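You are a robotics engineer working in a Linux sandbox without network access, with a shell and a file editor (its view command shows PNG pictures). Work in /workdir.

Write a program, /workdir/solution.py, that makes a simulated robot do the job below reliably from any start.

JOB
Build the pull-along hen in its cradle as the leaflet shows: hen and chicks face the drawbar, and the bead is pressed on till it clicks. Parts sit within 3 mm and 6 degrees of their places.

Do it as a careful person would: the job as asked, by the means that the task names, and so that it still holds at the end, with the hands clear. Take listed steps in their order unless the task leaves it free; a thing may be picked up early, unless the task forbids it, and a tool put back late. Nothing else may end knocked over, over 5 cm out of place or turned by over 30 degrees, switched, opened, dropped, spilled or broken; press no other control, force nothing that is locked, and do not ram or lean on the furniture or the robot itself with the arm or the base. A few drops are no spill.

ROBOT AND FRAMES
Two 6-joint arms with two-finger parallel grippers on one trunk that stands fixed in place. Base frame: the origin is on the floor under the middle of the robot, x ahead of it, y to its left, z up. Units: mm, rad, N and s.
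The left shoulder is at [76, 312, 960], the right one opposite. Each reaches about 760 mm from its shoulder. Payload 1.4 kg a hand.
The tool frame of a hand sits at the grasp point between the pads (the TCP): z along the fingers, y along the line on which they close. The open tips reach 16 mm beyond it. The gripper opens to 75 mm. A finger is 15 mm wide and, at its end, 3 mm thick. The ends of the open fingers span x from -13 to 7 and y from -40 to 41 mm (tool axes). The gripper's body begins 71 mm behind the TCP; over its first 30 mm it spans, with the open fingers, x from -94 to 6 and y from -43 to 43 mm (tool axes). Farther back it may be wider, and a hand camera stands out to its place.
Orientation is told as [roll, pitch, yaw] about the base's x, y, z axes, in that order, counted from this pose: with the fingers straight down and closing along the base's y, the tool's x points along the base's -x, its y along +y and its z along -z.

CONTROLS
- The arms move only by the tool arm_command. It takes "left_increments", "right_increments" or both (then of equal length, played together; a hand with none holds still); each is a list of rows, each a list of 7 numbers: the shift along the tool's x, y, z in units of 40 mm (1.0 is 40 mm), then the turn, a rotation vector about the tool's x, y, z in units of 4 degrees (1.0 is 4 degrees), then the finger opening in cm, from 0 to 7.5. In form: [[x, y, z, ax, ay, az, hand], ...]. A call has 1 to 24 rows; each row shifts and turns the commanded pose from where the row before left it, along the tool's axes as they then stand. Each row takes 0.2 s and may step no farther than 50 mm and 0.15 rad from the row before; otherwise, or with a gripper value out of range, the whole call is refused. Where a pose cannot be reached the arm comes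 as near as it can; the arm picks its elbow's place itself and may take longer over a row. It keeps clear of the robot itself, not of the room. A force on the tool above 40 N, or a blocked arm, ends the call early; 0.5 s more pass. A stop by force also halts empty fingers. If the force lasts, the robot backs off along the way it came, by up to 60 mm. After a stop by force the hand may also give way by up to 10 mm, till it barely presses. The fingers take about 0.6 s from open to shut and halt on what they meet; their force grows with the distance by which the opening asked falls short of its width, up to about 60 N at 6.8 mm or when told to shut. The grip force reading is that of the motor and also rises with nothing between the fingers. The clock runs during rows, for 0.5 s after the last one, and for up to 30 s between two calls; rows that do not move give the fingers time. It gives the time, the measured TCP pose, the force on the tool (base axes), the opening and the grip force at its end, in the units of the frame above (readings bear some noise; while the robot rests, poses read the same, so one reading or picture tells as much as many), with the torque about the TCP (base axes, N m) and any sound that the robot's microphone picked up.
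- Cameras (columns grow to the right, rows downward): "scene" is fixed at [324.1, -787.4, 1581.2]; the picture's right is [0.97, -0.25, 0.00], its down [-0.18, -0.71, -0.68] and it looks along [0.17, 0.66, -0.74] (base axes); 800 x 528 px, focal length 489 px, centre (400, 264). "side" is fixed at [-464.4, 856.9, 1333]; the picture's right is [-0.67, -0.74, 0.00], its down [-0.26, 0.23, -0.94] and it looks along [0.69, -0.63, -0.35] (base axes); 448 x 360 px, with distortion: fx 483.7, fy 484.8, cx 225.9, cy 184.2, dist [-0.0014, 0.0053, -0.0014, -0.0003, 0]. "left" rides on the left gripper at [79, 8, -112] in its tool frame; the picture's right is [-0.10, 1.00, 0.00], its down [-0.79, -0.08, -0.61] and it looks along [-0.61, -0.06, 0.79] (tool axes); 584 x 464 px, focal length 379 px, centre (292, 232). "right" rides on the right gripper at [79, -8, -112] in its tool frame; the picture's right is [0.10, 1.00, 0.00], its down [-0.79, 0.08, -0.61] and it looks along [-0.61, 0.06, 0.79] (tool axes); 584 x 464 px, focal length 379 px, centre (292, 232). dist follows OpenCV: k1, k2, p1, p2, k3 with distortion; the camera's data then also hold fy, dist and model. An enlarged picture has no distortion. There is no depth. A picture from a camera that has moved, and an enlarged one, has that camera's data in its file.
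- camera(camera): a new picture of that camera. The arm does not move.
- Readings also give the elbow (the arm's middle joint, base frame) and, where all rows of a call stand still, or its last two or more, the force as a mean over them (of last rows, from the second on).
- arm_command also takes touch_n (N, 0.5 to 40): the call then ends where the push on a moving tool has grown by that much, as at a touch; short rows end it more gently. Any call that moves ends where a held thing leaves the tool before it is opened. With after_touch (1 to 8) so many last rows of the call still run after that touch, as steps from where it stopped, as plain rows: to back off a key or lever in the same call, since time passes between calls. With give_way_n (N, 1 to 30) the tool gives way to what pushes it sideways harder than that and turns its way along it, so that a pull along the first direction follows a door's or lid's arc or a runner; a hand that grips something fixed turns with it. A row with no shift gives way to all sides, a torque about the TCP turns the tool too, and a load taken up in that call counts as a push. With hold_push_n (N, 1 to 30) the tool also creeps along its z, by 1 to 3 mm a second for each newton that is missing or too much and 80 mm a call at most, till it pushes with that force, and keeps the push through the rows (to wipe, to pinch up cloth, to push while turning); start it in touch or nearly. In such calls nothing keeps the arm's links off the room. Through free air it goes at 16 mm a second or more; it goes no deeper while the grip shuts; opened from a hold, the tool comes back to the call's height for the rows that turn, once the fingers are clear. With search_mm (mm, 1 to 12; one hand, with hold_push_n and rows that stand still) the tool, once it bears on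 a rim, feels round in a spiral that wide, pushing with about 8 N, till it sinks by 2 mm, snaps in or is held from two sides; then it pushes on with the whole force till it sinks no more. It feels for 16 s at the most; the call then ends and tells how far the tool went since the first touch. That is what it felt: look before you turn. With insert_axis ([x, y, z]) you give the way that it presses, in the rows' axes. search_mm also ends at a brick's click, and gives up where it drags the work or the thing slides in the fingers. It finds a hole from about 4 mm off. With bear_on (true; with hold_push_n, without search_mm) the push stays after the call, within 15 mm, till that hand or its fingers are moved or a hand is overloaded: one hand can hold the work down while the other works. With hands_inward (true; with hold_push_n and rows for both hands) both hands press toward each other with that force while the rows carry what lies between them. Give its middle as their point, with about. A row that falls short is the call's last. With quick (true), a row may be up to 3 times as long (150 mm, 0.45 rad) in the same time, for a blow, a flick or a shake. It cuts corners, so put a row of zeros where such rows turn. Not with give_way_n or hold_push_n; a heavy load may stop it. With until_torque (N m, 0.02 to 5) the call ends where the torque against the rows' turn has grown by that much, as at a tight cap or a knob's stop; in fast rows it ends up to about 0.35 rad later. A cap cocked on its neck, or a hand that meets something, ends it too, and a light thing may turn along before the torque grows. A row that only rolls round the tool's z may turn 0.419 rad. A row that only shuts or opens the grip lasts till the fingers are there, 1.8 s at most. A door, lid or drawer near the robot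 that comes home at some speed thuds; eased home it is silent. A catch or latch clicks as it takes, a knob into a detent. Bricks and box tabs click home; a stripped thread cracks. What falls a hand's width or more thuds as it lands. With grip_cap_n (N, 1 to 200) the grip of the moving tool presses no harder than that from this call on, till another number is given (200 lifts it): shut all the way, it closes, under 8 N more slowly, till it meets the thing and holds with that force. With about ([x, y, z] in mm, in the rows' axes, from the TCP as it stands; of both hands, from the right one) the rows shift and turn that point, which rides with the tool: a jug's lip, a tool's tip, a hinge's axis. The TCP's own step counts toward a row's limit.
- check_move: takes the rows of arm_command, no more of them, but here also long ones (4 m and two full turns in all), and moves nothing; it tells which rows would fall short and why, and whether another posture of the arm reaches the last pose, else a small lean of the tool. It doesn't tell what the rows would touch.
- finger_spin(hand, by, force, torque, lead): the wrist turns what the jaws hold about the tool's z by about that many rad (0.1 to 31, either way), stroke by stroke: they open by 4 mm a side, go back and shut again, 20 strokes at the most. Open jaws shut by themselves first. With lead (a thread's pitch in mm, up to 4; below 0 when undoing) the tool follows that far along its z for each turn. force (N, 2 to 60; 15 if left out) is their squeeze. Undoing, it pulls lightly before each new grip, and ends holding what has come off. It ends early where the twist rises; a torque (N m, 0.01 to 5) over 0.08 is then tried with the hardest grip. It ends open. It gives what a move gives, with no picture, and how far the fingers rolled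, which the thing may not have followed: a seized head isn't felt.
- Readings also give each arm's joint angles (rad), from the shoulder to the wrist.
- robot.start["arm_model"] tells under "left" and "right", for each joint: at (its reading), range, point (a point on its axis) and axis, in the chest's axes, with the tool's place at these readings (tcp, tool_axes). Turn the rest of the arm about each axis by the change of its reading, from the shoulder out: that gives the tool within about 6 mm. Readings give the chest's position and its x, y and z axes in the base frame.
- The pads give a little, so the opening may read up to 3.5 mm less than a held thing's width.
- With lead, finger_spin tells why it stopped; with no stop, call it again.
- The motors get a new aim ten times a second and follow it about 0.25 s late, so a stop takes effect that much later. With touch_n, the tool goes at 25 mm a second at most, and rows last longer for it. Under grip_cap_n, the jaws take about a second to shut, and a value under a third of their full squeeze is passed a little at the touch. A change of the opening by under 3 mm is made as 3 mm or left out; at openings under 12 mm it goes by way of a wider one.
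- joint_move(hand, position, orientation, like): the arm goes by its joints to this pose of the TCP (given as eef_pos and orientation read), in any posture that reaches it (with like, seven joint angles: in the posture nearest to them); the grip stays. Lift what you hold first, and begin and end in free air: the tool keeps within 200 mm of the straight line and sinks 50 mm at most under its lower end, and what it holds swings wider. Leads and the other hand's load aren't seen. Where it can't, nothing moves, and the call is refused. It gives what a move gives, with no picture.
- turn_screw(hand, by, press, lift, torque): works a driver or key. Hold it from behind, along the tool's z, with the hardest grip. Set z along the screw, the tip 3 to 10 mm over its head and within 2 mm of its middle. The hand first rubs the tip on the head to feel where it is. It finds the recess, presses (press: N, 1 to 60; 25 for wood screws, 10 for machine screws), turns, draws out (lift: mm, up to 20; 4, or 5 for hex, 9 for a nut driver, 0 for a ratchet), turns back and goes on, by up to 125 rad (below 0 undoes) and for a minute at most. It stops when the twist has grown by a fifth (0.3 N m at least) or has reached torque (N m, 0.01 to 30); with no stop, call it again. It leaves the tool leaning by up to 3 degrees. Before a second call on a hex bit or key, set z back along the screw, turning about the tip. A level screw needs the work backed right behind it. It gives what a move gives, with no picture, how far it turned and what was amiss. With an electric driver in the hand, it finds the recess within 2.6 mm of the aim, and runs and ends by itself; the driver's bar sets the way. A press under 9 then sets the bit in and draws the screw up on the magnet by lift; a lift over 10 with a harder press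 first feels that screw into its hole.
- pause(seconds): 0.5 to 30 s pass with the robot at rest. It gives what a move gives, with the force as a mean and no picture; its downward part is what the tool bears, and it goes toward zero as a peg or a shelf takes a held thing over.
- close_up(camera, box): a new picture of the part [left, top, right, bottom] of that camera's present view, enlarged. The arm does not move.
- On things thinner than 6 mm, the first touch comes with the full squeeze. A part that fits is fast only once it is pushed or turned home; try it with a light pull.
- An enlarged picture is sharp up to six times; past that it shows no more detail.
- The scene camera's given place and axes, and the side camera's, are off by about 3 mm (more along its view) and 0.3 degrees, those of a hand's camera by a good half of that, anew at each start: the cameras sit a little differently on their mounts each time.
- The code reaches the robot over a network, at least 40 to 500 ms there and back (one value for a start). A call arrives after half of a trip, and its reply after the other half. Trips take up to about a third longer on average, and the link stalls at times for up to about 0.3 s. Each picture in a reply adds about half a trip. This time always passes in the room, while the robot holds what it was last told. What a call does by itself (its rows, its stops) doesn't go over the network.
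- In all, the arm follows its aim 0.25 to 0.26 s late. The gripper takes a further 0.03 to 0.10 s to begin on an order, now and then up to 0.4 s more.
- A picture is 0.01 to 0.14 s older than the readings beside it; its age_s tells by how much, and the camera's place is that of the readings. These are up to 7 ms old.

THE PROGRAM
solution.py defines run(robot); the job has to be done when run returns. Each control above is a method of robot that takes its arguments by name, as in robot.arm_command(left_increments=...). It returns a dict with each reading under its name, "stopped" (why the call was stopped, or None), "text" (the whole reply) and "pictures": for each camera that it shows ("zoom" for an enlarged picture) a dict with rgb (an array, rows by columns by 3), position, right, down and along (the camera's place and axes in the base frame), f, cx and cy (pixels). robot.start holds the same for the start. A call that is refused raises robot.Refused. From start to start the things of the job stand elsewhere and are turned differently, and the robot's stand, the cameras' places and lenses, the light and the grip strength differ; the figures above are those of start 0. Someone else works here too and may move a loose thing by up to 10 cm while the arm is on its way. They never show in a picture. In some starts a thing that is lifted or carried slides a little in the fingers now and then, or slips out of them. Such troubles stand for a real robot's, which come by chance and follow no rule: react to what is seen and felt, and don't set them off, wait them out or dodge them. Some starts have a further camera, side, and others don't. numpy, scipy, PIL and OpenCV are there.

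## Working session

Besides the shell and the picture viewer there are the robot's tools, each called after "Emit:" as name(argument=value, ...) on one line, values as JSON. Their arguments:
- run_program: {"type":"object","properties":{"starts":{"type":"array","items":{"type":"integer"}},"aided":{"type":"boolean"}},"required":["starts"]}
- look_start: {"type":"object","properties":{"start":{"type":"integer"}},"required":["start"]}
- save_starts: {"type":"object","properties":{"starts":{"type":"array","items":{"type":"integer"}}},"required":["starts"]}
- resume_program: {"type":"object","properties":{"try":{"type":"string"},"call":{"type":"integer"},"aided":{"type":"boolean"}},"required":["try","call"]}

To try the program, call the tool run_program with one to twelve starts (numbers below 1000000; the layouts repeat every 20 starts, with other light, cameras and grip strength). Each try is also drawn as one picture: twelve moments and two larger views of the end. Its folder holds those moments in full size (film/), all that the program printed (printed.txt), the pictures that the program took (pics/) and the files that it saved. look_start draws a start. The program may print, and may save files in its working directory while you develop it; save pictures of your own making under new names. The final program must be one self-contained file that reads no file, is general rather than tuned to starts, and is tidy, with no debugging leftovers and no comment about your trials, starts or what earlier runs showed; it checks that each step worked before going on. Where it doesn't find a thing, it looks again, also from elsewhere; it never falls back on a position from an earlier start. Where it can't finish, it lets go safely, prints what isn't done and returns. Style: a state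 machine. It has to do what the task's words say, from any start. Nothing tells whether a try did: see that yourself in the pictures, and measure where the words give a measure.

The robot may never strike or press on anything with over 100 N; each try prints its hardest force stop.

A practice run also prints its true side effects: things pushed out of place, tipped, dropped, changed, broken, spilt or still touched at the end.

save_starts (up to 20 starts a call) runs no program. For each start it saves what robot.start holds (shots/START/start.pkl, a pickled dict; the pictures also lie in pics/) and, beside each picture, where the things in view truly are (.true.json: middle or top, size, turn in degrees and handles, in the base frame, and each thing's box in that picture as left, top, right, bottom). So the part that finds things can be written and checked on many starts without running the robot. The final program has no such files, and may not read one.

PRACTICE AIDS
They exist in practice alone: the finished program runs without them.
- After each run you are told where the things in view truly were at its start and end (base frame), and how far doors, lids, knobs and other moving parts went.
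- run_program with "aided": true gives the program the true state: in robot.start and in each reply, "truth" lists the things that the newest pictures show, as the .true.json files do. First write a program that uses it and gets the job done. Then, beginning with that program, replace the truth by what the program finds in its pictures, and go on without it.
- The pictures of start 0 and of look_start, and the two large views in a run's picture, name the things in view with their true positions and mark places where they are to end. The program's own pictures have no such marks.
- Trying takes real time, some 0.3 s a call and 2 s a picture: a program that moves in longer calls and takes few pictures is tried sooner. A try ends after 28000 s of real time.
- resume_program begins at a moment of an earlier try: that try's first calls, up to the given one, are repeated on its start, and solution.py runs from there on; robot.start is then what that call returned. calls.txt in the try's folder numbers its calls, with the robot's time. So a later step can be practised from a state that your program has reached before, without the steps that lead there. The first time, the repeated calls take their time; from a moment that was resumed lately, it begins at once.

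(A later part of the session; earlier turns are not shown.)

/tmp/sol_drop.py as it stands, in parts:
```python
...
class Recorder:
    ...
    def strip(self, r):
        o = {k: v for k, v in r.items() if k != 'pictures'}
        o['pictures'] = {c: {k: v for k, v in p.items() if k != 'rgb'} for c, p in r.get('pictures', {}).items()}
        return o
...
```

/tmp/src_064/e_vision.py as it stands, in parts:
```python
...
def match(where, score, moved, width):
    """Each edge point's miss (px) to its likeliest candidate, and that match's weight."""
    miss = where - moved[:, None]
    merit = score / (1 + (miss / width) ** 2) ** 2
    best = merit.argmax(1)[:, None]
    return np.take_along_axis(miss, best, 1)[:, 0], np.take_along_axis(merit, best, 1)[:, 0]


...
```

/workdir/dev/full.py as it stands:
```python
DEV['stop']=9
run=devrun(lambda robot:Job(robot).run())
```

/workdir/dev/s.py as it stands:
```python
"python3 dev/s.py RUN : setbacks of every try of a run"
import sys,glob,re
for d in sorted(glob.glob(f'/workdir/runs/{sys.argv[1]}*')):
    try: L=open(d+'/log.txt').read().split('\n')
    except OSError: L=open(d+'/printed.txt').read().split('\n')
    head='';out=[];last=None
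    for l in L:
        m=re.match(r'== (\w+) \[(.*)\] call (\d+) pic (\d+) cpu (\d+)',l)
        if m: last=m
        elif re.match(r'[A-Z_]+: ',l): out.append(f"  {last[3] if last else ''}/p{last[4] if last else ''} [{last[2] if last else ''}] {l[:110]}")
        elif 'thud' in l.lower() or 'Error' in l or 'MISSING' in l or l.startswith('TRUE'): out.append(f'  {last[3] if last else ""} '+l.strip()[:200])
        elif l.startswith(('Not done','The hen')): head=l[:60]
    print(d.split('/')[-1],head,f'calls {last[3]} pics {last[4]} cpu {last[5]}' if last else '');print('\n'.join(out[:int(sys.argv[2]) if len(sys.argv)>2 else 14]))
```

Emit:
run_program(starts=[124,125,126,127,128,129,130,131,132,133,134,135])

```text
start 124: the program ran to its end; ended at 2239 s after 1216 calls; force stops 1, the hardest at 57 N; side effects: none; picture: runs/064_start124/film.png
truly, at the start (base frame, mm): red wheel middle [633.0, 260.0, 773.0], turned -113.0 degrees; walnut linchpin middle [573.0, 312.0, 763.0], turned -113.0 degrees; red wheel middle [595.0, 173.0, 773.0], turned -113.0 degrees; walnut linchpin middle [555.0, 268.0, 763.0], turned -113.0 degrees; red wheel middle [697.0, 232.0, 773.0], turned -113.0 degrees; walnut linchpin middle [536.0, 224.0, 763.0], turned -113.0 degrees; red wheel middle [660.0, 146.0, 773.0], turned -113.0 degrees; walnut linchpin middle [517.0, 180.0, 763.0], turned -113.0 degrees; walnut drawbar middle [423.0, 296.0, 745.0], turned -55.0 degrees; wooden hen middle [611.0, -393.0, 816.0], turned -63.0 degrees; walnut wing middle [477.0, -460.0, 764.0], turned -63.0 degrees; walnut wing middle [512.0, -527.0, 764.0], turned -63.0 degrees; red comb middle [447.0, -401.0, 768.0], turned -63.0 degrees; teal tail feather middle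 [510.0, -361.0, 786.0], turned -63.0 degrees; orange tail feather middle [544.0, -426.0, 784.0], turned -63.0 degrees; blue tail feather middle [578.0, -492.0, 776.0], turned -63.0 degrees
truly, at the end (base frame, mm): red wheel middle [593.0, 7.0, 785.0], turned -91.0 degrees; walnut linchpin middle [613.0, 7.0, 790.0], turned 23.0 degrees; red wheel middle [506.0, -207.0, 785.0], turned -91.0 degrees; walnut linchpin middle [490.0, 9.0, 790.0], turned -114.0 degrees; red wheel middle [510.0, 9.0, 785.0], turned -91.0 degrees; walnut linchpin middle [486.0, -207.0, 790.0], turned -145.0 degrees; red wheel middle [590.0, -208.0, 785.0], turned -91.0 degrees; walnut linchpin middle [610.0, -208.0, 791.0], turned -160.0 degrees; walnut drawbar middle [552.0, 74.0, 802.0], turned -90.0 degrees; wooden hen middle [551.0, -27.0, 850.0], turned -91.0 degrees; walnut wing middle [566.0, -32.0, 843.0], turned -91.0 degrees; walnut wing middle [535.0, -31.0, 843.0], turned -91.0 degrees; red comb middle [444.0, -402.0, 768.0], turned -62.0 degrees; teal tail feather middle [507.0, -362.0, 786.0], turned -62.0 degrees; orange tail feather middle [541.0, -427.0, 784.0], turned -65.0 degrees; blue tail feather middle [550.0, -93.0, 888.0], turned -91.0 degrees

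start 125: the program ran to its end; ended at 2253 s after 1279 calls; force stops 0; side effects: none; picture: runs/064_start125/film.png
truly, at the start (base frame, mm): red wheel middle [612.0, 277.0, 773.0], turned -116.0 degrees; walnut linchpin middle [555.0, 332.0, 763.0], turned -116.0 degrees; red wheel middle [571.0, 192.0, 773.0], turned -116.0 degrees; walnut linchpin middle [534.0, 288.0, 763.0], turned -116.0 degrees; red wheel middle [675.0, 246.0, 773.0], turned -116.0 degrees; walnut linchpin middle [513.0, 245.0, 763.0], turned -116.0 degrees; red wheel middle [634.0, 161.0, 773.0], turned -116.0 degrees; walnut linchpin middle [493.0, 202.0, 763.0], turned -116.0 degrees; walnut drawbar middle [410.0, 244.0, 745.0], turned -79.0 degrees; wooden hen middle [658.0, -411.0, 816.0], turned -83.0 degrees; walnut wing middle [509.0, -425.0, 764.0], turned -83.0 degrees; walnut wing middle [517.0, -500.0, 764.0], turned -83.0 degrees; red comb middle [501.0, -359.0, 768.0], turned -83.0 degrees; teal tail feather middle [575.0, -345.0, 786.0], turned -83.0 degrees; orange tail feather middle [583.0, -418.0, 784.0], turned -83.0 degrees; blue tail feather middle [592.0, -491.0, 776.0], turned -83.0 degrees
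truly, at the end (base frame, mm): red wheel middle [508.0, -208.0, 785.0], turned -90.0 degrees; walnut linchpin middle [611.0, 8.0, 790.0], turned -113.0 degrees; red wheel middle [591.0, 8.0, 785.0], turned -90.0 degrees; walnut linchpin middle [487.0, -208.0, 790.0], turned -125.0 degrees; red wheel middle [506.0, 8.0, 785.0], turned -90.0 degrees; walnut linchpin middle [487.0, 8.0, 790.0], turned -114.0 degrees; red wheel middle [591.0, -208.0, 785.0], turned -90.0 degrees; walnut linchpin middle [611.0, -208.0, 790.0], turned -157.0 degrees; walnut drawbar middle [550.0, 74.0, 802.0], turned -90.0 degrees; wooden hen middle [549.0, -27.0, 850.0], turned -90.0 degrees; walnut wing middle [565.0, -31.0, 843.0], turned -90.0 degrees; walnut wing middle [533.0, -31.0, 843.0], turned -90.0 degrees; red comb middle [549.0, 6.0, 924.0], turned -90.0 degrees; teal tail feather middle [549.0, -46.0, 898.0], turned -90.0 degrees; orange tail feather middle [549.0, -68.0, 896.0], turned -91.0 degrees; blue tail feather middle [550.0, -93.0, 888.0], turned -90.0 degrees

start 126: the program ran to its end; ended at 1780 s after 1159 calls; force stops 0; side effects: none; picture: runs/064_start126/film.png
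truly, at the start (base frame, mm): red wheel middle [561.0, 314.0, 773.0], turned -72.0 degrees; walnut linchpin middle [482.0, 315.0, 763.0], turned -72.0 degrees; red wheel middle [590.0, 225.0, 773.0], turned -72.0 degrees; walnut linchpin middle [497.0, 270.0, 763.0], turned -72.0 degrees; red wheel middle [628.0, 335.0, 773.0], turned -72.0 degrees; walnut linchpin middle [511.0, 224.0, 763.0], turned -72.0 degrees; red wheel middle [656.0, 246.0, 773.0], turned -72.0 degrees; walnut linchpin middle [526.0, 178.0, 763.0], turned -72.0 degrees; walnut drawbar middle [374.0, 319.0, 745.0], turned -94.0 degrees; wooden hen middle [712.0, -474.0, 816.0], turned -89.0 degrees; walnut wing middle [562.0, -474.0, 764.0], turned -89.0 degrees; walnut wing middle [564.0, -550.0, 764.0], turned -89.0 degrees; red comb middle [561.0, -408.0, 768.0], turned -89.0 degrees; teal tail feather middle [636.0, -401.0, 786.0], turned -89.0 degrees; orange tail feather middle [637.0, -474.0, 784.0], turned -89.0 degrees; blue tail feather middle [639.0, -548.0, 776.0], turned -89.0 degrees
truly, at the end (base frame, mm): red wheel middle [507.0, -207.0, 785.0], turned -90.0 degrees; walnut linchpin middle [488.0, 8.0, 791.0], turned -77.0 degrees; red wheel middle [590.0, -207.0, 785.0], turned -90.0 degrees; walnut linchpin middle [612.0, 8.0, 790.0], turned -65.0 degrees; red wheel middle [591.0, 8.0, 785.0], turned -90.0 degrees; walnut linchpin middle [487.0, -208.0, 791.0], turned -131.0 degrees; red wheel middle [508.0, 9.0, 785.0], turned -90.0 degrees; walnut linchpin middle [611.0, -208.0, 791.0], turned -113.0 degrees; walnut drawbar middle [550.0, 75.0, 802.0], turned -90.0 degrees; wooden hen middle [549.0, -27.0, 850.0], turned -90.0 degrees; walnut wing middle [565.0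, -31.0, 843.0], turned -90.0 degrees; walnut wing middle [533.0, -31.0, 843.0], turned -90.0 degrees; red comb middle [550.0, 6.0, 924.0], turned -90.0 degrees; teal tail feather middle [549.0, -45.0, 898.0], turned -90.0 degrees; orange tail feather middle [549.0, -68.0, 896.0], turned -90.0 degrees; blue tail feather middle [550.0, -93.0, 888.0], turned -90.0 degrees

start 127: the program ran to its end; ended at 1499 s after 1156 calls; force stops 0; side effects: none; picture: runs/064_start127/film.png
truly, at the start (base frame, mm): red wheel middle [545.0, 254.0, 773.0], turned -86.0 degrees; walnut linchpin middle [469.0, 274.0, 763.0], turned -86.0 degrees; red wheel middle [552.0, 160.0, 773.0], turned -86.0 degrees; walnut linchpin middle [472.0, 226.0, 763.0], turned -86.0 degrees; red wheel middle [615.0, 258.0, 773.0], turned -86.0 degrees; walnut linchpin middle [475.0, 178.0, 763.0], turned -86.0 degrees; red wheel middle [621.0, 165.0, 773.0], turned -86.0 degrees; walnut linchpin middle [478.0, 130.0, 763.0], turned -86.0 degrees; walnut drawbar middle [386.0, 309.0, 745.0], turned -70.0 degrees; wooden hen middle [626.0, -484.0, 816.0], turned -89.0 degrees; walnut wing middle [476.0, -482.0, 764.0], turned -89.0 degrees; walnut wing middle [477.0, -558.0, 764.0], turned -89.0 degrees; red comb middle [475.0, -416.0, 768.0], turned -89.0 degrees; teal tail feather middle [550.0, -410.0, 786.0], turned -89.0 degrees; orange tail feather middle [551.0, -483.0, 784.0], turned -89.0 degrees; blue tail feather middle [552.0, -557.0, 776.0], turned -89.0 degrees
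truly, at the end (base frame, mm): red wheel middle [508.0, -207.0, 785.0], turned -91.0 degrees; walnut linchpin middle [489.0, 8.0, 790.0], turned -78.0 degrees; red wheel middle [590.0, -208.0, 785.0], turned -91.0 degrees; walnut linchpin middle [613.0, 8.0, 790.0], turned -77.0 degrees; red wheel middle [592.0, 8.0, 785.0], turned -91.0 degrees; walnut linchpin middle [487.0, -207.0, 791.0], turned -139.0 degrees; red wheel middle [510.0, 9.0, 785.0], turned -91.0 degrees; walnut linchpin middle [611.0, -208.0, 791.0], turned -136.0 degrees; walnut drawbar middle [551.0, 75.0, 802.0], turned -90.0 degrees; wooden hen middle [550.0, -27.0, 850.0], turned -90.0 degrees; walnut wing middle [534.0, -31.0, 843.0], turned -90.0 degrees; red comb middle [550.0, 6.0, 924.0], turned -90.0 degrees; teal tail feather middle [551.0, -45.0, 898.0], turned -90.0 degrees; orange tail feather middle [551.0, -68.0, 896.0], turned -89.0 degrees; blue tail feather middle [551.0, -93.0, 888.0], turned -90.0 degrees; wooden chick middle [550.0, -149.0, 812.0], turned -90.0 degrees

start 128: the program ran to its end; ended at 1856 s after 1233 calls; force stops 0; side effects: none; picture: runs/064_start128/film.png
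truly, at the start (base frame, mm): red wheel middle [647.0, 275.0, 773.0], turned -76.0 degrees; walnut linchpin middle [568.0, 281.0, 763.0], turned -76.0 degrees; red wheel middle [670.0, 184.0, 773.0], turned -76.0 degrees; walnut linchpin middle [580.0, 234.0, 763.0], turned -76.0 degrees; red wheel middle [715.0, 292.0, 773.0], turned -76.0 degrees; walnut linchpin middle [591.0, 188.0, 763.0], turned -76.0 degrees; red wheel middle [738.0, 201.0, 773.0], turned -76.0 degrees; walnut linchpin middle [603.0, 141.0, 763.0], turned -76.0 degrees; walnut drawbar middle [462.0, 343.0, 745.0], turned -121.0 degrees; wooden hen middle [597.0, -393.0, 816.0], turned -83.0 degrees; walnut wing middle [448.0, -408.0, 764.0], turned -83.0 degrees; walnut wing middle [457.0, -483.0, 764.0], turned -83.0 degrees; red comb middle [440.0, -342.0, 768.0], turned -83.0 degrees; teal tail feather middle [514.0, -328.0, 786.0], turned -83.0 degrees; orange tail feather middle [523.0, -400.0, 784.0], turned -83.0 degrees; blue tail feather middle [531.0, -474.0, 776.0], turned -83.0 degrees
truly, at the end (base frame, mm): red wheel middle [509.0, -208.0, 785.0], turned -90.0 degrees; walnut linchpin middle [611.0, 9.0, 791.0], turned -78.0 degrees; red wheel middle [591.0, -208.0, 785.0], turned -90.0 degrees; walnut linchpin middle [488.0, -208.0, 790.0], turned -78.0 degrees; red wheel middle [592.0, 8.0, 785.0], turned -90.0 degrees; walnut linchpin middle [613.0, -207.0, 790.0], turned -104.0 degrees; red wheel middle [508.0, 8.0, 785.0], turned -90.0 degrees; walnut linchpin middle [488.0, 8.0, 790.0], turned -54.0 degrees; walnut drawbar middle [550.0, 74.0, 802.0], turned -90.0 degrees; wooden hen middle [550.0, -27.0, 850.0], turned -89.0 degrees; walnut wing middle [534.0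, -31.0, 843.0], turned -89.0 degrees; walnut wing middle [565.0, -31.0, 843.0], turned -89.0 degrees; red comb middle [549.0, 5.0, 924.0], turned -89.0 degrees; teal tail feather middle [550.0, -45.0, 898.0], turned -93.0 degrees; orange tail feather middle [550.0, -69.0, 896.0], turned -89.0 degrees; blue tail feather middle [551.0, -93.0, 888.0], turned -89.0 degrees

start 129: the program ran to its end; ended at 1748 s after 1307 calls; force stops 0; side effects: none; picture: runs/064_start129/film.png
truly, at the start (base frame, mm): red wheel middle [610.0, 265.0, 773.0], turned -88.0 degrees; walnut linchpin middle [534.0, 287.0, 763.0], turned -88.0 degrees; red wheel middle [613.0, 171.0, 773.0], turned -88.0 degrees; walnut linchpin middle [536.0, 239.0, 763.0], turned -88.0 degrees; red wheel middle [680.0, 267.0, 773.0], turned -88.0 degrees; walnut linchpin middle [537.0, 191.0, 763.0], turned -88.0 degrees; red wheel middle [683.0, 173.0, 773.0], turned -88.0 degrees; walnut linchpin middle [539.0, 143.0, 763.0], turned -88.0 degrees; walnut drawbar middle [454.0, 188.0, 745.0], turned -87.0 degrees; wooden hen middle [601.0, -450.0, 816.0], turned -92.0 degrees; walnut wing middle [451.0, -443.0, 764.0], turned -92.0 degrees; walnut wing middle [448.0, -519.0, 764.0], turned -92.0 degrees; red comb middle [453.0, -377.0, 768.0], turned -92.0 degrees; teal tail feather middle [528.0, -373.0, 786.0], turned -92.0 degrees; orange tail feather middle [526.0, -446.0, 784.0], turned -92.0 degrees; blue tail feather middle [523.0, -520.0, 776.0], turned -92.0 degrees
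truly, at the end (base frame, mm): red wheel middle [508.0, -207.0, 785.0], turned -90.0 degrees; walnut linchpin middle [488.0, 9.0, 790.0], turned -90.0 degrees; red wheel middle [590.0, -208.0, 785.0], turned -90.0 degrees; walnut linchpin middle [612.0, 8.0, 791.0], turned -78.0 degrees; red wheel middle [592.0, 8.0, 785.0], turned -90.0 degrees; walnut linchpin middle [487.0, -207.0, 791.0], turned -154.0 degrees; red wheel middle [510.0, 9.0, 785.0], turned -90.0 degrees; walnut linchpin middle [611.0, -208.0, 791.0], turned -128.0 degrees; walnut drawbar middle [551.0, 75.0, 802.0], turned -90.0 degrees; wooden hen middle [551.0, -27.0, 850.0], turned -90.0 degrees; walnut wing middle [566.0, -31.0, 843.0], turned -90.0 degrees; walnut wing middle [535.0, -31.0, 843.0], turned -91.0 degrees; red comb middle [551.0, 6.0, 924.0], turned -91.0 degrees; teal tail feather middle [550.0, -45.0, 898.0], turned -90.0 degrees; orange tail feather middle [550.0, -68.0, 896.0], turned -90.0 degrees; blue tail feather middle [550.0, -93.0, 888.0], turned -90.0 degrees

start 130: the program ran to its end; ended at 1498 s after 1112 calls; force stops 0; side effects: none; picture: runs/064_start130/film.png
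truly, at the start (base frame, mm): red wheel middle [565.0, 250.0, 773.0], turned -86.0 degrees; walnut linchpin middle [488.0, 269.0, 763.0], turned -86.0 degrees; red wheel middle [572.0, 156.0, 773.0], turned -86.0 degrees; walnut linchpin middle [492.0, 221.0, 763.0], turned -86.0 degrees; red wheel middle [635.0, 255.0, 773.0], turned -86.0 degrees; walnut linchpin middle [495.0, 173.0, 763.0], turned -86.0 degrees; red wheel middle [642.0, 161.0, 773.0], turned -86.0 degrees; walnut linchpin middle [499.0, 126.0, 763.0], turned -86.0 degrees; walnut drawbar middle [397.0, 294.0, 745.0], turned -100.0 degrees; wooden hen middle [622.0, -499.0, 816.0], turned -118.0 degrees; walnut wing middle [491.0, -425.0, 764.0], turned -118.0 degrees; walnut wing middle [455.0, -492.0, 764.0], turned -118.0 degrees; red comb middle [522.0, -367.0, 768.0], turned -118.0 degrees; teal tail feather middle [591.0, -397.0, 786.0], turned -118.0 degrees; orange tail feather middle [556.0, -462.0, 784.0], turned -118.0 degrees; blue tail feather middle [521.0, -527.0, 776.0], turned -118.0 degrees
truly, at the end (base frame, mm): red wheel middle [509.0, -208.0, 785.0], turned -90.0 degrees; walnut linchpin middle [488.0, 8.0, 790.0], turned -78.0 degrees; red wheel middle [591.0, -207.0, 785.0], turned -90.0 degrees; walnut linchpin middle [612.0, 9.0, 790.0], turned -77.0 degrees; red wheel middle [591.0, 8.0, 785.0], turned -90.0 degrees; walnut linchpin middle [488.0, -208.0, 790.0], turned -137.0 degrees; red wheel middle [508.0, 9.0, 785.0], turned -90.0 degrees; walnut linchpin middle [612.0, -208.0, 791.0], turned -127.0 degrees; walnut drawbar middle [549.0, 75.0, 802.0], turned -90.0 degrees; wooden hen middle [550.0, -27.0, 850.0], turned -90.0 degrees; walnut wing middle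 [534.0, -31.0, 843.0], turned -90.0 degrees; walnut wing middle [565.0, -31.0, 843.0], turned -90.0 degrees; red comb middle [550.0, 6.0, 924.0], turned -89.0 degrees; teal tail feather middle [550.0, -45.0, 898.0], turned -90.0 degrees; orange tail feather middle [550.0, -68.0, 896.0], turned -90.0 degrees; blue tail feather middle [550.0, -93.0, 888.0], turned -90.0 degrees

start 131: the program ran to its end; ended at 1642 s after 1077 calls; force stops 0; side effects: none; picture: runs/064_start131/film.png
truly, at the start (base frame, mm): red wheel middle [634.0, 327.0, 773.0], turned -97.0 degrees; walnut linchpin middle [563.0, 361.0, 763.0], turned -97.0 degrees; red wheel middle [623.0, 234.0, 773.0], turned -97.0 degrees; walnut linchpin middle [557.0, 313.0, 763.0], turned -97.0 degrees; red wheel middle [704.0, 318.0, 773.0], turned -97.0 degrees; walnut linchpin middle [551.0, 266.0, 763.0], turned -97.0 degrees; red wheel middle [692.0, 225.0, 773.0], turned -97.0 degrees; walnut linchpin middle [545.0, 218.0, 763.0], turned -97.0 degrees; walnut drawbar middle [474.0, 223.0, 745.0], turned -76.0 degrees; wooden hen middle [612.0, -488.0, 816.0], turned -100.0 degrees; walnut wing middle [465.0, -458.0, 764.0], turned -100.0 degrees; walnut wing middle [451.0, -533.0, 764.0], turned -100.0 degrees; red comb middle [477.0, -393.0, 768.0], turned -100.0 degrees; teal tail feather middle [552.0, -401.0, 786.0], turned -100.0 degrees; orange tail feather middle [539.0, -473.0, 784.0], turned -100.0 degrees; blue tail feather middle [525.0, -546.0, 776.0], turned -100.0 degrees
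truly, at the end (base frame, mm): red wheel middle [507.0, -207.0, 785.0], turned -91.0 degrees; walnut linchpin middle [610.0, -209.0, 790.0], turned -138.0 degrees; red wheel middle [590.0, -209.0, 785.0], turned -91.0 degrees; walnut linchpin middle [490.0, 9.0, 790.0], turned -102.0 degrees; red wheel middle [510.0, 9.0, 785.0], turned -91.0 degrees; walnut linchpin middle [613.0, 8.0, 790.0], turned -90.0 degrees; red wheel middle [593.0, 8.0, 785.0], turned -91.0 degrees; walnut linchpin middle [486.0, -207.0, 790.0], turned -155.0 degrees; walnut drawbar middle [553.0, 74.0, 802.0], turned -91.0 degrees; wooden hen middle [551.0, -27.0, 850.0], turned -90.0 degrees; walnut wing middle [535.0, -31.0, 843.0], turned -90.0 degrees; walnut wing middle [566.0, -31.0, 843.0], turned -90.0 degrees; red comb middle [551.0, 6.0, 924.0], turned -90.0 degrees; teal tail feather middle [551.0, -46.0, 898.0], turned -90.0 degrees; orange tail feather middle [551.0, -68.0, 896.0], turned -90.0 degrees; blue tail feather middle [551.0, -93.0, 888.0], turned -90.0 degrees

start 132: the program ran to its end; ended at 1967 s after 1144 calls; force stops 0; side effects: none; picture: runs/064_start132/film.png
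truly, at the start (base frame, mm): red wheel middle [648.0, 319.0, 773.0], turned -104.0 degrees; walnut linchpin middle [581.0, 361.0, 763.0], turned -104.0 degrees; red wheel middle [626.0, 228.0, 773.0], turned -104.0 degrees; walnut linchpin middle [570.0, 315.0, 763.0], turned -104.0 degrees; red wheel middle [716.0, 303.0, 773.0], turned -104.0 degrees; walnut linchpin middle [558.0, 268.0, 763.0], turned -104.0 degrees; red wheel middle [694.0, 211.0, 773.0], turned -104.0 degrees; walnut linchpin middle [547.0, 221.0, 763.0], turned -104.0 degrees; walnut drawbar middle [469.0, 340.0, 745.0], turned -99.0 degrees; wooden hen middle [614.0, -511.0, 816.0], turned -115.0 degrees; walnut wing middle [479.0, -444.0, 764.0], turned -115.0 degrees; walnut wing middle [447.0, -513.0, 764.0], turned -115.0 degrees; red comb middle [507.0, -385.0, 768.0], turned -115.0 degrees; teal tail feather middle [578.0, -411.0, 786.0], turned -115.0 degrees; orange tail feather middle [546.0, -477.0, 784.0], turned -115.0 degrees; blue tail feather middle [515.0, -544.0, 776.0], turned -115.0 degrees
truly, at the end (base frame, mm): red wheel middle [509.0, -208.0, 785.0], turned -90.0 degrees; walnut linchpin middle [488.0, -208.0, 791.0], turned -125.0 degrees; red wheel middle [591.0, -208.0, 785.0], turned -90.0 degrees; walnut linchpin middle [612.0, 8.0, 790.0], turned -104.0 degrees; red wheel middle [508.0, 9.0, 785.0], turned -90.0 degrees; walnut linchpin middle [612.0, -208.0, 790.0], turned -137.0 degrees; red wheel middle [591.0, 9.0, 785.0], turned -90.0 degrees; walnut linchpin middle [488.0, 8.0, 791.0], turned -102.0 degrees; walnut drawbar middle [550.0, 75.0, 802.0], turned -90.0 degrees; wooden hen middle [550.0, -27.0, 850.0], turned -89.0 degrees; walnut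 wing middle [535.0, -31.0, 843.0], turned -89.0 degrees; walnut wing middle [566.0, -31.0, 843.0], turned -89.0 degrees; red comb middle [550.0, 6.0, 924.0], turned -89.0 degrees; teal tail feather middle [550.0, -45.0, 898.0], turned -93.0 degrees; orange tail feather middle [550.0, -68.0, 896.0], turned -90.0 degrees; blue tail feather middle [551.0, -92.0, 888.0], turned -89.0 degrees

start 133: the program ran to its end; ended at 1784 s after 1202 calls; force stops 0; side effects: none; picture: runs/064_start133/film.png
truly, at the start (base frame, mm): red wheel middle [600.0, 257.0, 773.0], turned -83.0 degrees; walnut linchpin middle [522.0, 273.0, 763.0], turned -83.0 degrees; red wheel middle [611.0, 164.0, 773.0], turned -83.0 degrees; walnut linchpin middle [528.0, 225.0, 763.0], turned -83.0 degrees; red wheel middle [669.0, 266.0, 773.0], turned -83.0 degrees; walnut linchpin middle [534.0, 177.0, 763.0], turned -83.0 degrees; red wheel middle [681.0, 173.0, 773.0], turned -83.0 degrees; walnut linchpin middle [540.0, 130.0, 763.0], turned -83.0 degrees; walnut drawbar middle [418.0, 251.0, 745.0], turned -98.0 degrees; wooden hen middle [635.0, -426.0, 816.0], turned -78.0 degrees; walnut wing middle [488.0, -454.0, 764.0], turned -78.0 degrees; walnut wing middle [504.0, -529.0, 764.0], turned -78.0 degrees; red comb middle [474.0, -390.0, 768.0], turned -78.0 degrees; teal tail feather middle [546.0, -368.0, 786.0], turned -78.0 degrees; orange tail feather middle [562.0, -440.0, 784.0], turned -78.0 degrees; blue tail feather middle [577.0, -512.0, 776.0], turned -78.0 degrees
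truly, at the end (base frame, mm): red wheel middle [509.0, -209.0, 785.0], turned -90.0 degrees; walnut linchpin middle [612.0, 7.0, 790.0], turned -76.0 degrees; red wheel middle [591.0, -209.0, 785.0], turned -90.0 degrees; walnut linchpin middle [489.0, 7.0, 790.0], turned -77.0 degrees; red wheel middle [591.0, 7.0, 785.0], turned -90.0 degrees; walnut linchpin middle [488.0, -209.0, 791.0], turned -132.0 degrees; red wheel middle [508.0, 7.0, 785.0], turned -90.0 degrees; walnut linchpin middle [612.0, -209.0, 790.0], turned -126.0 degrees; walnut drawbar middle [551.0, 74.0, 802.0], turned -90.0 degrees; wooden hen middle [550.0, -28.0, 850.0], turned -90.0 degrees; walnut wing middle [565.0, -32.0, 843.0], turned -90.0 degrees; walnut wing middle [535.0, -33.0, 843.0], turned -89.0 degrees; red comb middle [550.0, 5.0, 924.0], turned -90.0 degrees; teal tail feather middle [550.0, -46.0, 898.0], turned -90.0 degrees; orange tail feather middle [550.0, -69.0, 896.0], turned -90.0 degrees; blue tail feather middle [551.0, -94.0, 888.0], turned -90.0 degrees

start 134: the program ran to its end; ended at 2016 s after 1477 calls; force stops 0; side effects: none; picture: runs/064_start134/film.png
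truly, at the start (base frame, mm): red wheel middle [602.0, 293.0, 773.0], turned -74.0 degrees; walnut linchpin middle [523.0, 297.0, 763.0], turned -74.0 degrees; red wheel middle [628.0, 203.0, 773.0], turned -74.0 degrees; walnut linchpin middle [536.0, 251.0, 763.0], turned -74.0 degrees; red wheel middle [669.0, 312.0, 773.0], turned -74.0 degrees; walnut linchpin middle [549.0, 205.0, 763.0], turned -74.0 degrees; red wheel middle [695.0, 222.0, 773.0], turned -74.0 degrees; walnut linchpin middle [562.0, 158.0, 763.0], turned -74.0 degrees; walnut drawbar middle [370.0, 274.0, 745.0], turned -68.0 degrees; wooden hen middle [628.0, -418.0, 816.0], turned -78.0 degrees; walnut wing middle [481.0, -445.0, 764.0], turned -78.0 degrees; walnut wing middle [496.0, -520.0, 764.0], turned -78.0 degrees; red comb middle [468.0, -381.0, 768.0], turned -78.0 degrees; teal tail feather middle [540.0, -360.0, 786.0], turned -78.0 degrees; orange tail feather middle [555.0, -432.0, 784.0], turned -78.0 degrees; blue tail feather middle [569.0, -504.0, 776.0], turned -78.0 degrees
truly, at the end (base frame, mm): red wheel middle [508.0, -208.0, 785.0], turned -90.0 degrees; walnut linchpin middle [488.0, 8.0, 790.0], turned -67.0 degrees; red wheel middle [590.0, -208.0, 785.0], turned -90.0 degrees; walnut linchpin middle [612.0, 8.0, 790.0], turned -66.0 degrees; red wheel middle [592.0, 8.0, 785.0], turned -90.0 degrees; walnut linchpin middle [487.0, -208.0, 791.0], turned -134.0 degrees; red wheel middle [508.0, 8.0, 785.0], turned -90.0 degrees; walnut linchpin middle [611.0, -208.0, 791.0], turned -113.0 degrees; walnut drawbar middle [549.0, 75.0, 802.0], turned -90.0 degrees; wooden hen middle [550.0, -27.0, 850.0], turned -90.0 degrees; walnut wing middle [565.0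, -31.0, 843.0], turned -90.0 degrees; walnut wing middle [533.0, -31.0, 843.0], turned -89.0 degrees; red comb middle [550.0, 6.0, 924.0], turned -90.0 degrees; teal tail feather middle [550.0, -45.0, 898.0], turned -87.0 degrees; orange tail feather middle [549.0, -68.0, 896.0], turned -90.0 degrees; blue tail feather middle [549.0, -93.0, 888.0], turned -90.0 degrees

start 135: the program ran to its end; ended at 1986 s after 1153 calls; force stops 0; side effects: none; picture: runs/064_start135/film.png
truly, at the start (base frame, mm): red wheel middle [574.0, 273.0, 773.0], turned -102.0 degrees; walnut linchpin middle [505.0, 313.0, 763.0], turned -102.0 degrees; red wheel middle [554.0, 181.0, 773.0], turned -102.0 degrees; walnut linchpin middle [495.0, 266.0, 763.0], turned -102.0 degrees; red wheel middle [642.0, 259.0, 773.0], turned -102.0 degrees; walnut linchpin middle [485.0, 219.0, 763.0], turned -102.0 degrees; red wheel middle [623.0, 167.0, 773.0], turned -102.0 degrees; walnut linchpin middle [475.0, 172.0, 763.0], turned -102.0 degrees; walnut drawbar middle [405.0, 300.0, 745.0], turned -88.0 degrees; wooden hen middle [717.0, -459.0, 816.0], turned -95.0 degrees; walnut wing middle [568.0, -442.0, 764.0], turned -95.0 degrees; walnut wing middle [561.0, -518.0, 764.0], turned -95.0 degrees; red comb middle [574.0, -376.0, 768.0], turned -95.0 degrees; teal tail feather middle [649.0, -377.0, 786.0], turned -95.0 degrees; orange tail feather middle [642.0, -450.0, 784.0], turned -95.0 degrees; blue tail feather middle [635.0, -524.0, 776.0], turned -95.0 degrees
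truly, at the end (base frame, mm): red wheel middle [509.0, 7.0, 785.0], turned -90.0 degrees; walnut linchpin middle [612.0, 7.0, 790.0], turned -104.0 degrees; red wheel middle [508.0, -209.0, 785.0], turned -90.0 degrees; walnut linchpin middle [489.0, 7.0, 790.0], turned -101.0 degrees; red wheel middle [591.0, 7.0, 785.0], turned -90.0 degrees; walnut linchpin middle [487.0, -208.0, 791.0], turned -152.0 degrees; red wheel middle [590.0, -209.0, 785.0], turned -90.0 degrees; walnut linchpin middle [611.0, -209.0, 791.0], turned -153.0 degrees; walnut drawbar middle [551.0, 74.0, 802.0], turned -90.0 degrees; wooden hen middle [550.0, -28.0, 850.0], turned -90.0 degrees; walnut wing middle [534.0, -32.0, 843.0], turned -90.0 degrees; walnut wing middle [565.0, -32.0, 843.0], turned -90.0 degrees; red comb middle [550.0, 5.0, 924.0], turned -90.0 degrees; teal tail feather middle [549.0, -46.0, 898.0], turned -89.0 degrees; orange tail feather middle [549.0, -69.0, 896.0], turned -91.0 degrees; blue tail feather middle [549.0, -94.0, 888.0], turned -90.0 degrees
```

```bash
cd /workdir; python3 dev/s.py 064 14 | cut -c1-220
```

```text
064_start124 Not done: orange feather, teal feather, comb, first chick, s calls 1213 pics 386 cpu 240
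  165/p62 [rear left wheel] CHECK: the rear left wheel does not sit well
  469/p158 [front right linchpin] APPROACH: the left arm was stopped: stopped in row 11 (left hand): the held thing left the tool; the commanded
  472 TRUE STUDY pin  [586. -40. 799.] pic 166 -> [585. -35. 781.] up [ 0.01 -0.21 -0.98] sure 0.27 rival -0.50 cpu 5
  472 TRUE STUDY pin  [590. -28. 775.] pic 171 -> [587. -41. 775.] up [ 0.17 -0.8   0.58] sure 0.21 rival 0.63 cpu 4
  472 TRUE STUDY pin  [582. 168. 767.] pic 179 -> [580. 174. 764.] up [ 0.86  0.51 -0.02] sure 1.00 rival 0.30 cpu 3
  521 TRUE STUDY pin held [581. 174. 784.] pic 186 -> [579. 174. 784.] up [0.82 0.57 0.01] sure 0.79 rival 0.24 moved [-0.13  0.19 -2.22 -0.65  0.09 -3.42] cpu 5
  610/p213 [front right linchpin] CHECK: the front right linchpin does not sit well
  619/p216 [front right linchpin] TAMP: the left arm was stopped: stopped in row 6 (right hand): the force on the tool passed its limit at 57 N 
  685/p226 [front right linchpin] CHECK: the front right linchpin does not sit well
  718/p233 [front right linchpin] CHECK: the front right linchpin does not sit well
  741/p238 [front right linchpin] CHECK: the front right linchpin does not sit well
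  839/p263 [drawbar] REACH: the bar is not where it was
  1203/p384 [orange feather] GRASP: the orange has jammed in its place
064_start125 The hen is built. calls 1277 pics 436 cpu 246
  302/p95 [rear right linchpin] CHECK: the rear right linchpin does not sit well
  830/p246 [orange feather] GRASP: the orange has jammed in its place
  846/p249 [orange feather] GRASP: the orange has jammed in its place
  871/p254 [orange feather] APPROACH: the orange is not where it was
  883 TRUE STUDY orange  [446. -76. 755.] pic 264 -> [454. -77. 752.] up [ 0.   -0.99 -0.15] sure 1.21 rival 0.31 cpu 4
  912 TRUE STUDY orange held [455. -76. 774.] pic 271 -> [455. -78. 776.] up [-0.   -0.99 -0.15] sure 0.97 rival 0.14 moved [-1.3  -0.42  0.39  0.78  0.08 -0.25] cpu 6
  1070/p329 [first chick] REACH: the chick is not where it was
  1073 TRUE STUDY chick  [ 378. -556.  759.] pic 338 -> [ 381. -562.  747.] up [-1.  0.  0.] sure 1.32 rival 0.10 cpu 4
  1100 TRUE STUDY chick held [ 381. -563.  767.] pic 345 -> [ 380. -563.  767.] up [-1.    0.01 -0.  ] sure 1.19 rival 0.35 moved [ 0.07  1.44  0.15 -0.08  0.25 -0.51] cpu 4
  1147/p367 [second chick] REACH: the chick is not where it was
  1151 TRUE STUDY chick  [ 410. -388.  779.] pic 376 -> [ 413. -388.  770.] up [-1.   -0.    0.01] sure 1.15 rival 0.32 cpu 4
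  1179 TRUE STUDY chick held [ 412. -388.  792.] pic 383 -> [ 413. -388.  792.] up [-1.   -0.01 -0.  ] sure 1.19 rival 0.45 moved [-0.75 -0.76  1.06 -0.69  0.31 -0.62] cpu 4
064_start126 The hen is built. calls 1157 pics 380 cpu 219

064_start127 The hen is built. calls 1154 pics 408 cpu 212
  586/p181 [bead] APPROACH: the left arm was stopped: stopped in row 6 (left hand): the held thing left the tool; the commanded 
  590 TRUE STUDY bead  [474. 132. 767.] pic 188 -> [475. 131. 770.] up [ 0.01 -0.03  1.  ] sure 1.12 rival 0.46 cpu 7
  614 TRUE STUDY bead held [477. 129. 788.] pic 195 -> [475. 130. 789.] up [ 0.   -0.01  1.  ] sure -0.42 rival 0.58 moved [-1.79  0.9   0.64 -0.16 -0.39  0.57] cpu 9
064_start128 The hen is built. calls 1231 pics 427 cpu 214
  150/p55 [rear left wheel] CHECK: the rear left wheel does not sit well
  599/p181 [drawbar] REACH: the bar is not where it was
064_start129 The hen is built. calls 1305 pics 494 cpu 229

064_start130 The hen is built. calls 1110 pics 416 cpu 205
  855/p283 [teal feather] GRASP: the teal is not where it was
  864/p286 [teal feather] GRASP: the teal is not where it was
  876 TRUE STUDY teal held [ 592. -398.  810.] pic 292 -> [ 592. -398.  808.] up [-0. -0.  1.] sure 0.78 rival 0.38 moved [-0.87  0.36 -2.38 -0.25  0.22 -0.28] cpu 6
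064_start131 The hen is built. calls 1075 pics 366 cpu 190

064_start132 The hen is built. calls 1142 pics 408 cpu 199
  908/p293 [teal feather] GRASP: the teal is not where it was
  917/p296 [teal feather] GRASP: the teal is not where it was
  928 TRUE STUDY teal held [ 580. -407.  809.] pic 302 -> [ 580. -408.  809.] up [0. 0. 1.] sure 0.60 rival 0.51 moved [ 0.02 -0.56 -0.29 -0.18 -0.13 -0.12] cpu 6
064_start133 The hen is built. calls 1200 pics 398 cpu 193

064_start134 The hen is built. calls 1475 pics 530 cpu 258
  236/p96 [front right wheel] ENTER: the wheel does not go in
  393/p146 [rear right linchpin] PUSH: the right arm was stopped: stopped in row 10 (right hand): the arm was blocked (hand on something outsid
  1024/p339 [blue feather] GRASP: the right hand does not get to its place
064_start135 The hen is built. calls 1151 pics 403 cpu 226
```

```bash
cd /workdir && dev/v 064_start124 1185 1216 | cut -c1-210 | tail -70
```

```text
= enter 1186 p376
 advance F 0 -> [1.3 0.3 11.5 0.2 -0.4 -0.1] read [-0.2 0.2 2.4]
 watch [0 0 12.0 0.2 -1.6 -0.3] hold [1.4 -0.2 -1.1 -1.7 -2.2 -2.6] ch [1.4 0.9 0]
= push 1190 p378
 advance F 1.5 -> [-1.0 0.5 2.9 -0.3 1.1 0.3] read [-3.6 0.2 -0.1]
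 advance F 1.5 -> [1. 0.4 -0.8 -0.1 0.4 0.1] read [-0.6 0.6 2.6]
 watch [0.1 0.3 -0.8 -0.2 -0.2 0.3] hold [1.3 -0.2 -1.3 -1.8 -2.4 -2.8] ch [1.1 0.9 0]
= release 1194 p380
= check 1196 p380
 judge blue feather left right AMISS [1.0 0.7 0 3.1 -2.5 7.6]
 judge blue feather side GOOD [0.1 0.9 -0.2 3.6 -0.9 0.6]
= choose 1199 p383
 -> orange feather right cost 10.6 grip w 21.9 dir [0.2 0.3 -0.9]
= reach 1199 p383
= grasp 1203 p384
GRASP: the orange has jammed in its place
= recover 1213 p386
Not done: orange feather, teal feather, comb, first chick, second chick, third chick
```

```bash
cd /workdir && sed -i "s/DEV\['stop'\]=9/DEV['stop']=99/" dev/full.py && dev/v 064_start125 820 885 | cut -c1-210 | tail -50; sed -n 1200,1216p runs/064_start124/calls.txt | cut -c1-260; ls runs/064_start125/pics | sed -n 485,520p | grep png | tr '\n' ' '
```

```text
= release 822 p243
= check 824 p243
 judge blue feather left right GOOD [0 0.3 -0.4 3.0 0.2 -0.1]
= choose 826 p245
 -> orange feather right cost 12.0 grip w 21.9 dir [0.3 0.2 -0.9]
= reach 826 p245
= grasp 830 p246
GRASP: the orange has jammed in its place
= recover 841 p248
= choose 844 p248
 -> orange feather right cost 14.5 grip w 21.9 dir [0.3 0.2 -0.9]
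= reach 844 p248
= grasp 846 p249
GRASP: the orange has jammed in its place
= recover 857 p251
= choose 860 p251
 -> orange feather right cost 17.1 grip w 21.9 dir [0.3 0.2 -0.9]
= reach 860 p251
= grasp 862 p252
 in hand [0 -1.1 0.5 -5.1 0.9 3.4] gap 19.9 width 21.9
= route 871 p254
 -> orange feather right cost 8.1 put orange feather [0 0 0 -2.5 0 0]
= approach 871 p254
 watch [-18.3 -8.5 33.5 -2.9 -1. -0.1] hold [0 0 0 0 0 0] ch [0.6 0.2 0]
APPROACH: the orange is not where it was
= recover 876 p256
= put_down 878 p256
= search 883 p256
TRUE STUDY orange [446. -76. 755.] pic 264 -> [454. -77. 752.] up [0 -0.9 -0.1] sure 1.2 rival 0.3 cpu 4
1200 2210.8 s arm_command
1201 2215.1 s arm_command
1202 2215.5 s camera
1203 2217.7 s arm_command
1204 2219.3 s arm_command
1205 2219.8 s camera
1206 2221.6 s arm_command
1207 2223.2 s arm_command
1208 2224.6 s arm_command
1209 2226.3 s arm_command
1210 2227.6 s arm_command
1211 2229.6 s arm_command
1212 2230.1 s camera
1213 2232.8 s arm_command
1214 2235.1 s arm_command
1215 2236.5 s arm_command
1216 2238.9 s arm_command
269_zoom.png 274_right.png 277_right.png 285_right.png 290_zoom.png 291_zoom.png 294_zoom.png 295_zoom.png 304_zoom.png 305_zoom.png 309_zoom.png 317_zoom.png 324_right.png 325_zoom.png 329_zoom.png 334_zoom.png 347_zoom.png 348_zoom.png 
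```

```bash
cd /workdir/dev && rm -f /tmp/a.png; python3 show.py 064_start125 /tmp/a.png 3 0.75 247 248 250 251 253 254 255 256 249; grep -n "def way_out" -A14 ../src/*.py; grep -n "def get_clear" -A22 ../src/g_arm.py
```

```text
../src/j_route.py:73:def way_out(seat, pose):
../src/j_route.py-74-    return 20 * Z if seat is None else seat.way_from(pose)
../src/j_route.py-75-
../src/j_route.py-76-
../src/j_route.py-77-def leaflet(chassis, hen):
../src/j_route.py-78-    """The seats in the leaflet's order."""
../src/j_route.py-79-    corners = [(f"{end} {name}", side, y) for end, y in zip(("rear", "front"), AXLES[::-1])
../src/j_route.py-80-               for name, side in (("right", 1), ("left", -1))]
../src/j_route.py-81-    return [
../src/j_route.py-82-        *(Seat(name + " wheel", "wheel", chassis, (41.3 * side, y, AXLE_HEIGHT), side * X, 43.6)
../src/j_route.py-83-          for name, side, y in corners),
../src/j_route.py-84-        *(Seat(name + " linchpin", "pin", chassis, (PIN_HOLE * side, y, -23.7), Z, 21, -side)
../src/j_route.py-85-          for name, side, y in corners),
../src/j_route.py-86-        Seat("drawbar", "bar", chassis, (0, POST, 0), Z, 20),
../src/j_route.py-87-        Seat("bead", "bead", chassis, (0, POST, 10.1), Z, 10),
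176:    def get_clear(self):
177-        """Stops pressing and leaves close quarters by the way noted on entering them."""
178-        self.relax()
179-        escape, self.escape = self.escape, None
180-        if escape is not None:
181-            self.go(shifted(self.pose, escape), pace=6)
182-
183-    def spread_to(self, opening):
184-        self.opening = float(np.clip(opening, 0, WIDE_OPEN))
185-        self._send([np.zeros(6)], grip_cap_n=200)
186-
187-    def shut(self, force):
188-        self.opening = 0.0
189-        self._send([np.zeros(6)], grip_cap_n=force)
190-        self._send([np.zeros(6)] * 2)
```

View /tmp/a.png

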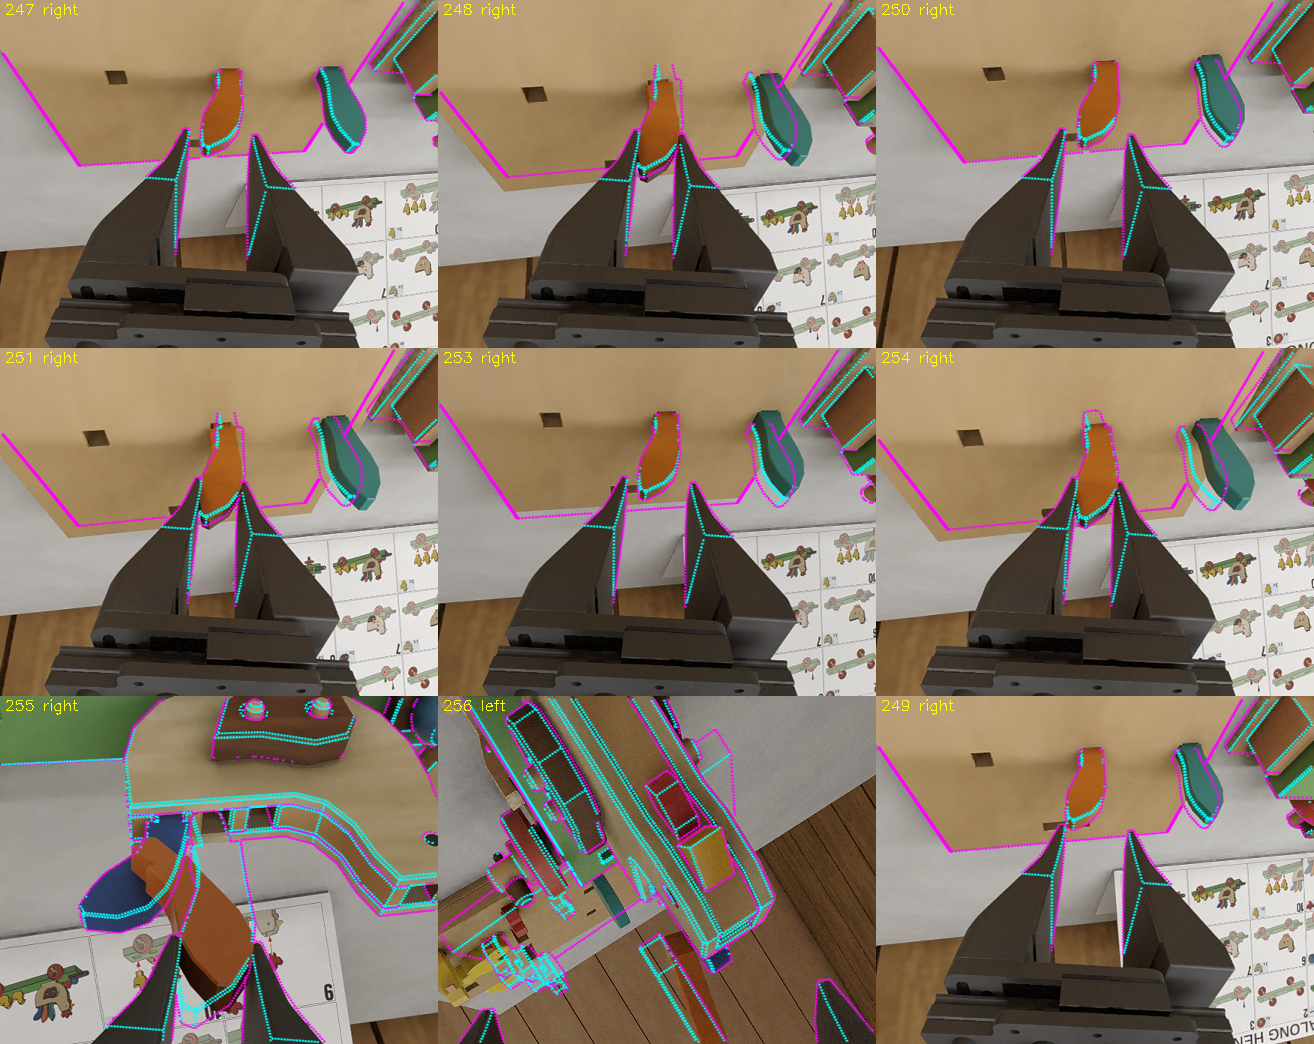

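```bash
cd /workdir && cat > dev/fj.py <<'E'
"fj.py kind-word RUNS: first grip of a part, how it lay in the hand"
import sys,glob,re
for r in sys.argv[2:]:
  for d in sorted(glob.glob(f'/workdir/runs/{r}_*')):
    L=open(d+'/printed.txt').read().split('\n')
    for i,l in enumerate(L):
        if l.startswith(' -> '+sys.argv[1]) or l.strip().startswith('-> '+sys.argv[1]):
            if 'grip w' not in l: continue
            nx=next((m for m in L[i+1:i+12] if 'in hand' in m or re.match('[A-Z_]+:',m)),'')
            print(d[-12:],' '.join(l.split()[3:]),'|',' '.join(nx.split())[:90])
E
python3 dev/fj.py orange 060 062 064 | sed 's/cost [0-9.]* grip//' | cut -c1-150; grep -n "def way_from" -A8 src/*.py; grep -n "TRAY_LAYOUT" -B1 -A12 src/d_parts.py | head -40
```

```text
src/j_route.py:46:    def way_from(self, poses):
src/j_route.py-47-        """The shift that takes a part from some pose in this seat to just outside it."""
src/j_route.py-48-        short = (poses[..., :3, 3] - self.pose[:3, 3]) @ self.out
src/j_route.py-49-        return np.multiply.outer(np.maximum(self.depth - short, 0) + HOVER, self.out)
src/j_route.py-50-
src/j_route.py-51-    def variants(self, leaning):
src/j_route.py-52-        """Poses in which a part may be let go here, and their costs."""
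src/j_route.py-53-        leans = [(np.eye(3), 0.0)]
src/j_route.py-54-        if leaning:
```

```bash
cd /workdir && grep -n -A3 "> orange" runs/064_start125/printed.txt | head -8; cat dev/v; grep -n "TRAY_LAYOUT =" -B1 -A12 src/*.py | head -30; grep -n -i "orange\|def feather\|TENON" src/d_parts.py
```

```text
#!/usr/bin/env python3
"dev/v RUN a b [f] : log between calls a and b; f = with fits"
import sys,re,glob
L=open(glob.glob(f'/workdir/runs/{sys.argv[1]}*')[0]+'/log.txt').read().split('\n');a,b=int(sys.argv[2]),int(sys.argv[3]);n=0
for l in L:
    m=re.match(r'== (\w+) \[(.*)\] call (\d+) pic (\d+)',l)
    if m: n=int(m[3]);l=f'= {m[1]} {n} p{m[4]}'
    if a<=n<=b and not l.startswith('CHECKP') and (not l.startswith('    #') or sys.argv[4:] and re.search(sys.argv[4],l)):
        l=re.sub(r'(\d\.\d)\d+' if not l.startswith('    #') else r'(?<!sup )(?<!sure )(?<!det )(\d\.\d)\d+',r'\1',l);l=re.sub(r' +',' ',l).replace('[ ','[').replace(' ]',']');l=re.sub(r'-?0\.0?(?=[] ])(?<![1-9]0\.)(?<![1-9]0\.0)','0',l);print(l[:170])
src/j_route.py-98-# For each tray: the kind of each part, its place, and how deep it stands in the tray.
src/j_route.py:99:TRAY_LAYOUT = {
src/j_route.py-100-    "tray1": [("wheel", (x, y, 32.5), 12.5) for x in (0, 70) for y in (0, -94)]
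src/j_route.py-101-             + [("pin", (-75, y, 6), 11) for y in (25, -23, -71, -119)],
src/j_route.py-102-    "tray2": [("hen", (0.8, -6.3, 21.9), 16), ("teal", (-74.1, 77.5, 21.9), 14),
src/j_route.py-103-              ("orange", (-74.1, 9.5, 21.9), 14), ("blue", (-74.2, -57.8, 21.9), 14),
src/j_route.py-104-              ("comb", (-149.1, 69.2, 21.9), 11)]
src/j_route.py-105-             + [("wing", (-149.3, y, 24.4), 16) for y in (4.8, -71.2)]
src/j_route.py-106-             + [("chick", (-219.3, y, 21.9), 15.6) for y in (65, -3, -71.1)],
src/j_route.py-107-}
src/j_route.py-108-CHASSIS_TOP, IN_SLOT = 796.7, spread(0.5, 1.5)
src/j_route.py-109-
src/j_route.py-110-
src/j_route.py-111-def unpack(cell):
9:COMB_SOCKET, FEATHER_SOCKETS = (39.9, 122.0), {"teal": (-9.1, 78.1), "orange": (-27.1, 78.1), "blue": (-45.1, 78.1)}
25:    "orange": [(7.8, 0), (5.2, 16.8), (3.4, 32), (-0.6, 43), (-8.3, 51.5), (-19.4, 56.7), (-22.6, 54.4),
39:def tenon(width, depth):
85:    upright("beech", tenon(41.5, 16), 6.2, shape=shape, plain=True)
94:    shape = upright("yellow", CHICK + tenon(18, 15.4), 7, 1)
96:    return upright("orange", [(18.1, 38.2), (24.9, 34.9), (18, 32.4)], 3, shape=shape)
133:    "comb": upright("red", COMB + tenon(11.9, 11.1), 4.9, 0.6),
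134:    **{name: upright(name, outline + tenon(9.8, 14.3), 4.9, 0.6) for name, outline in FEATHERS.items()},
```

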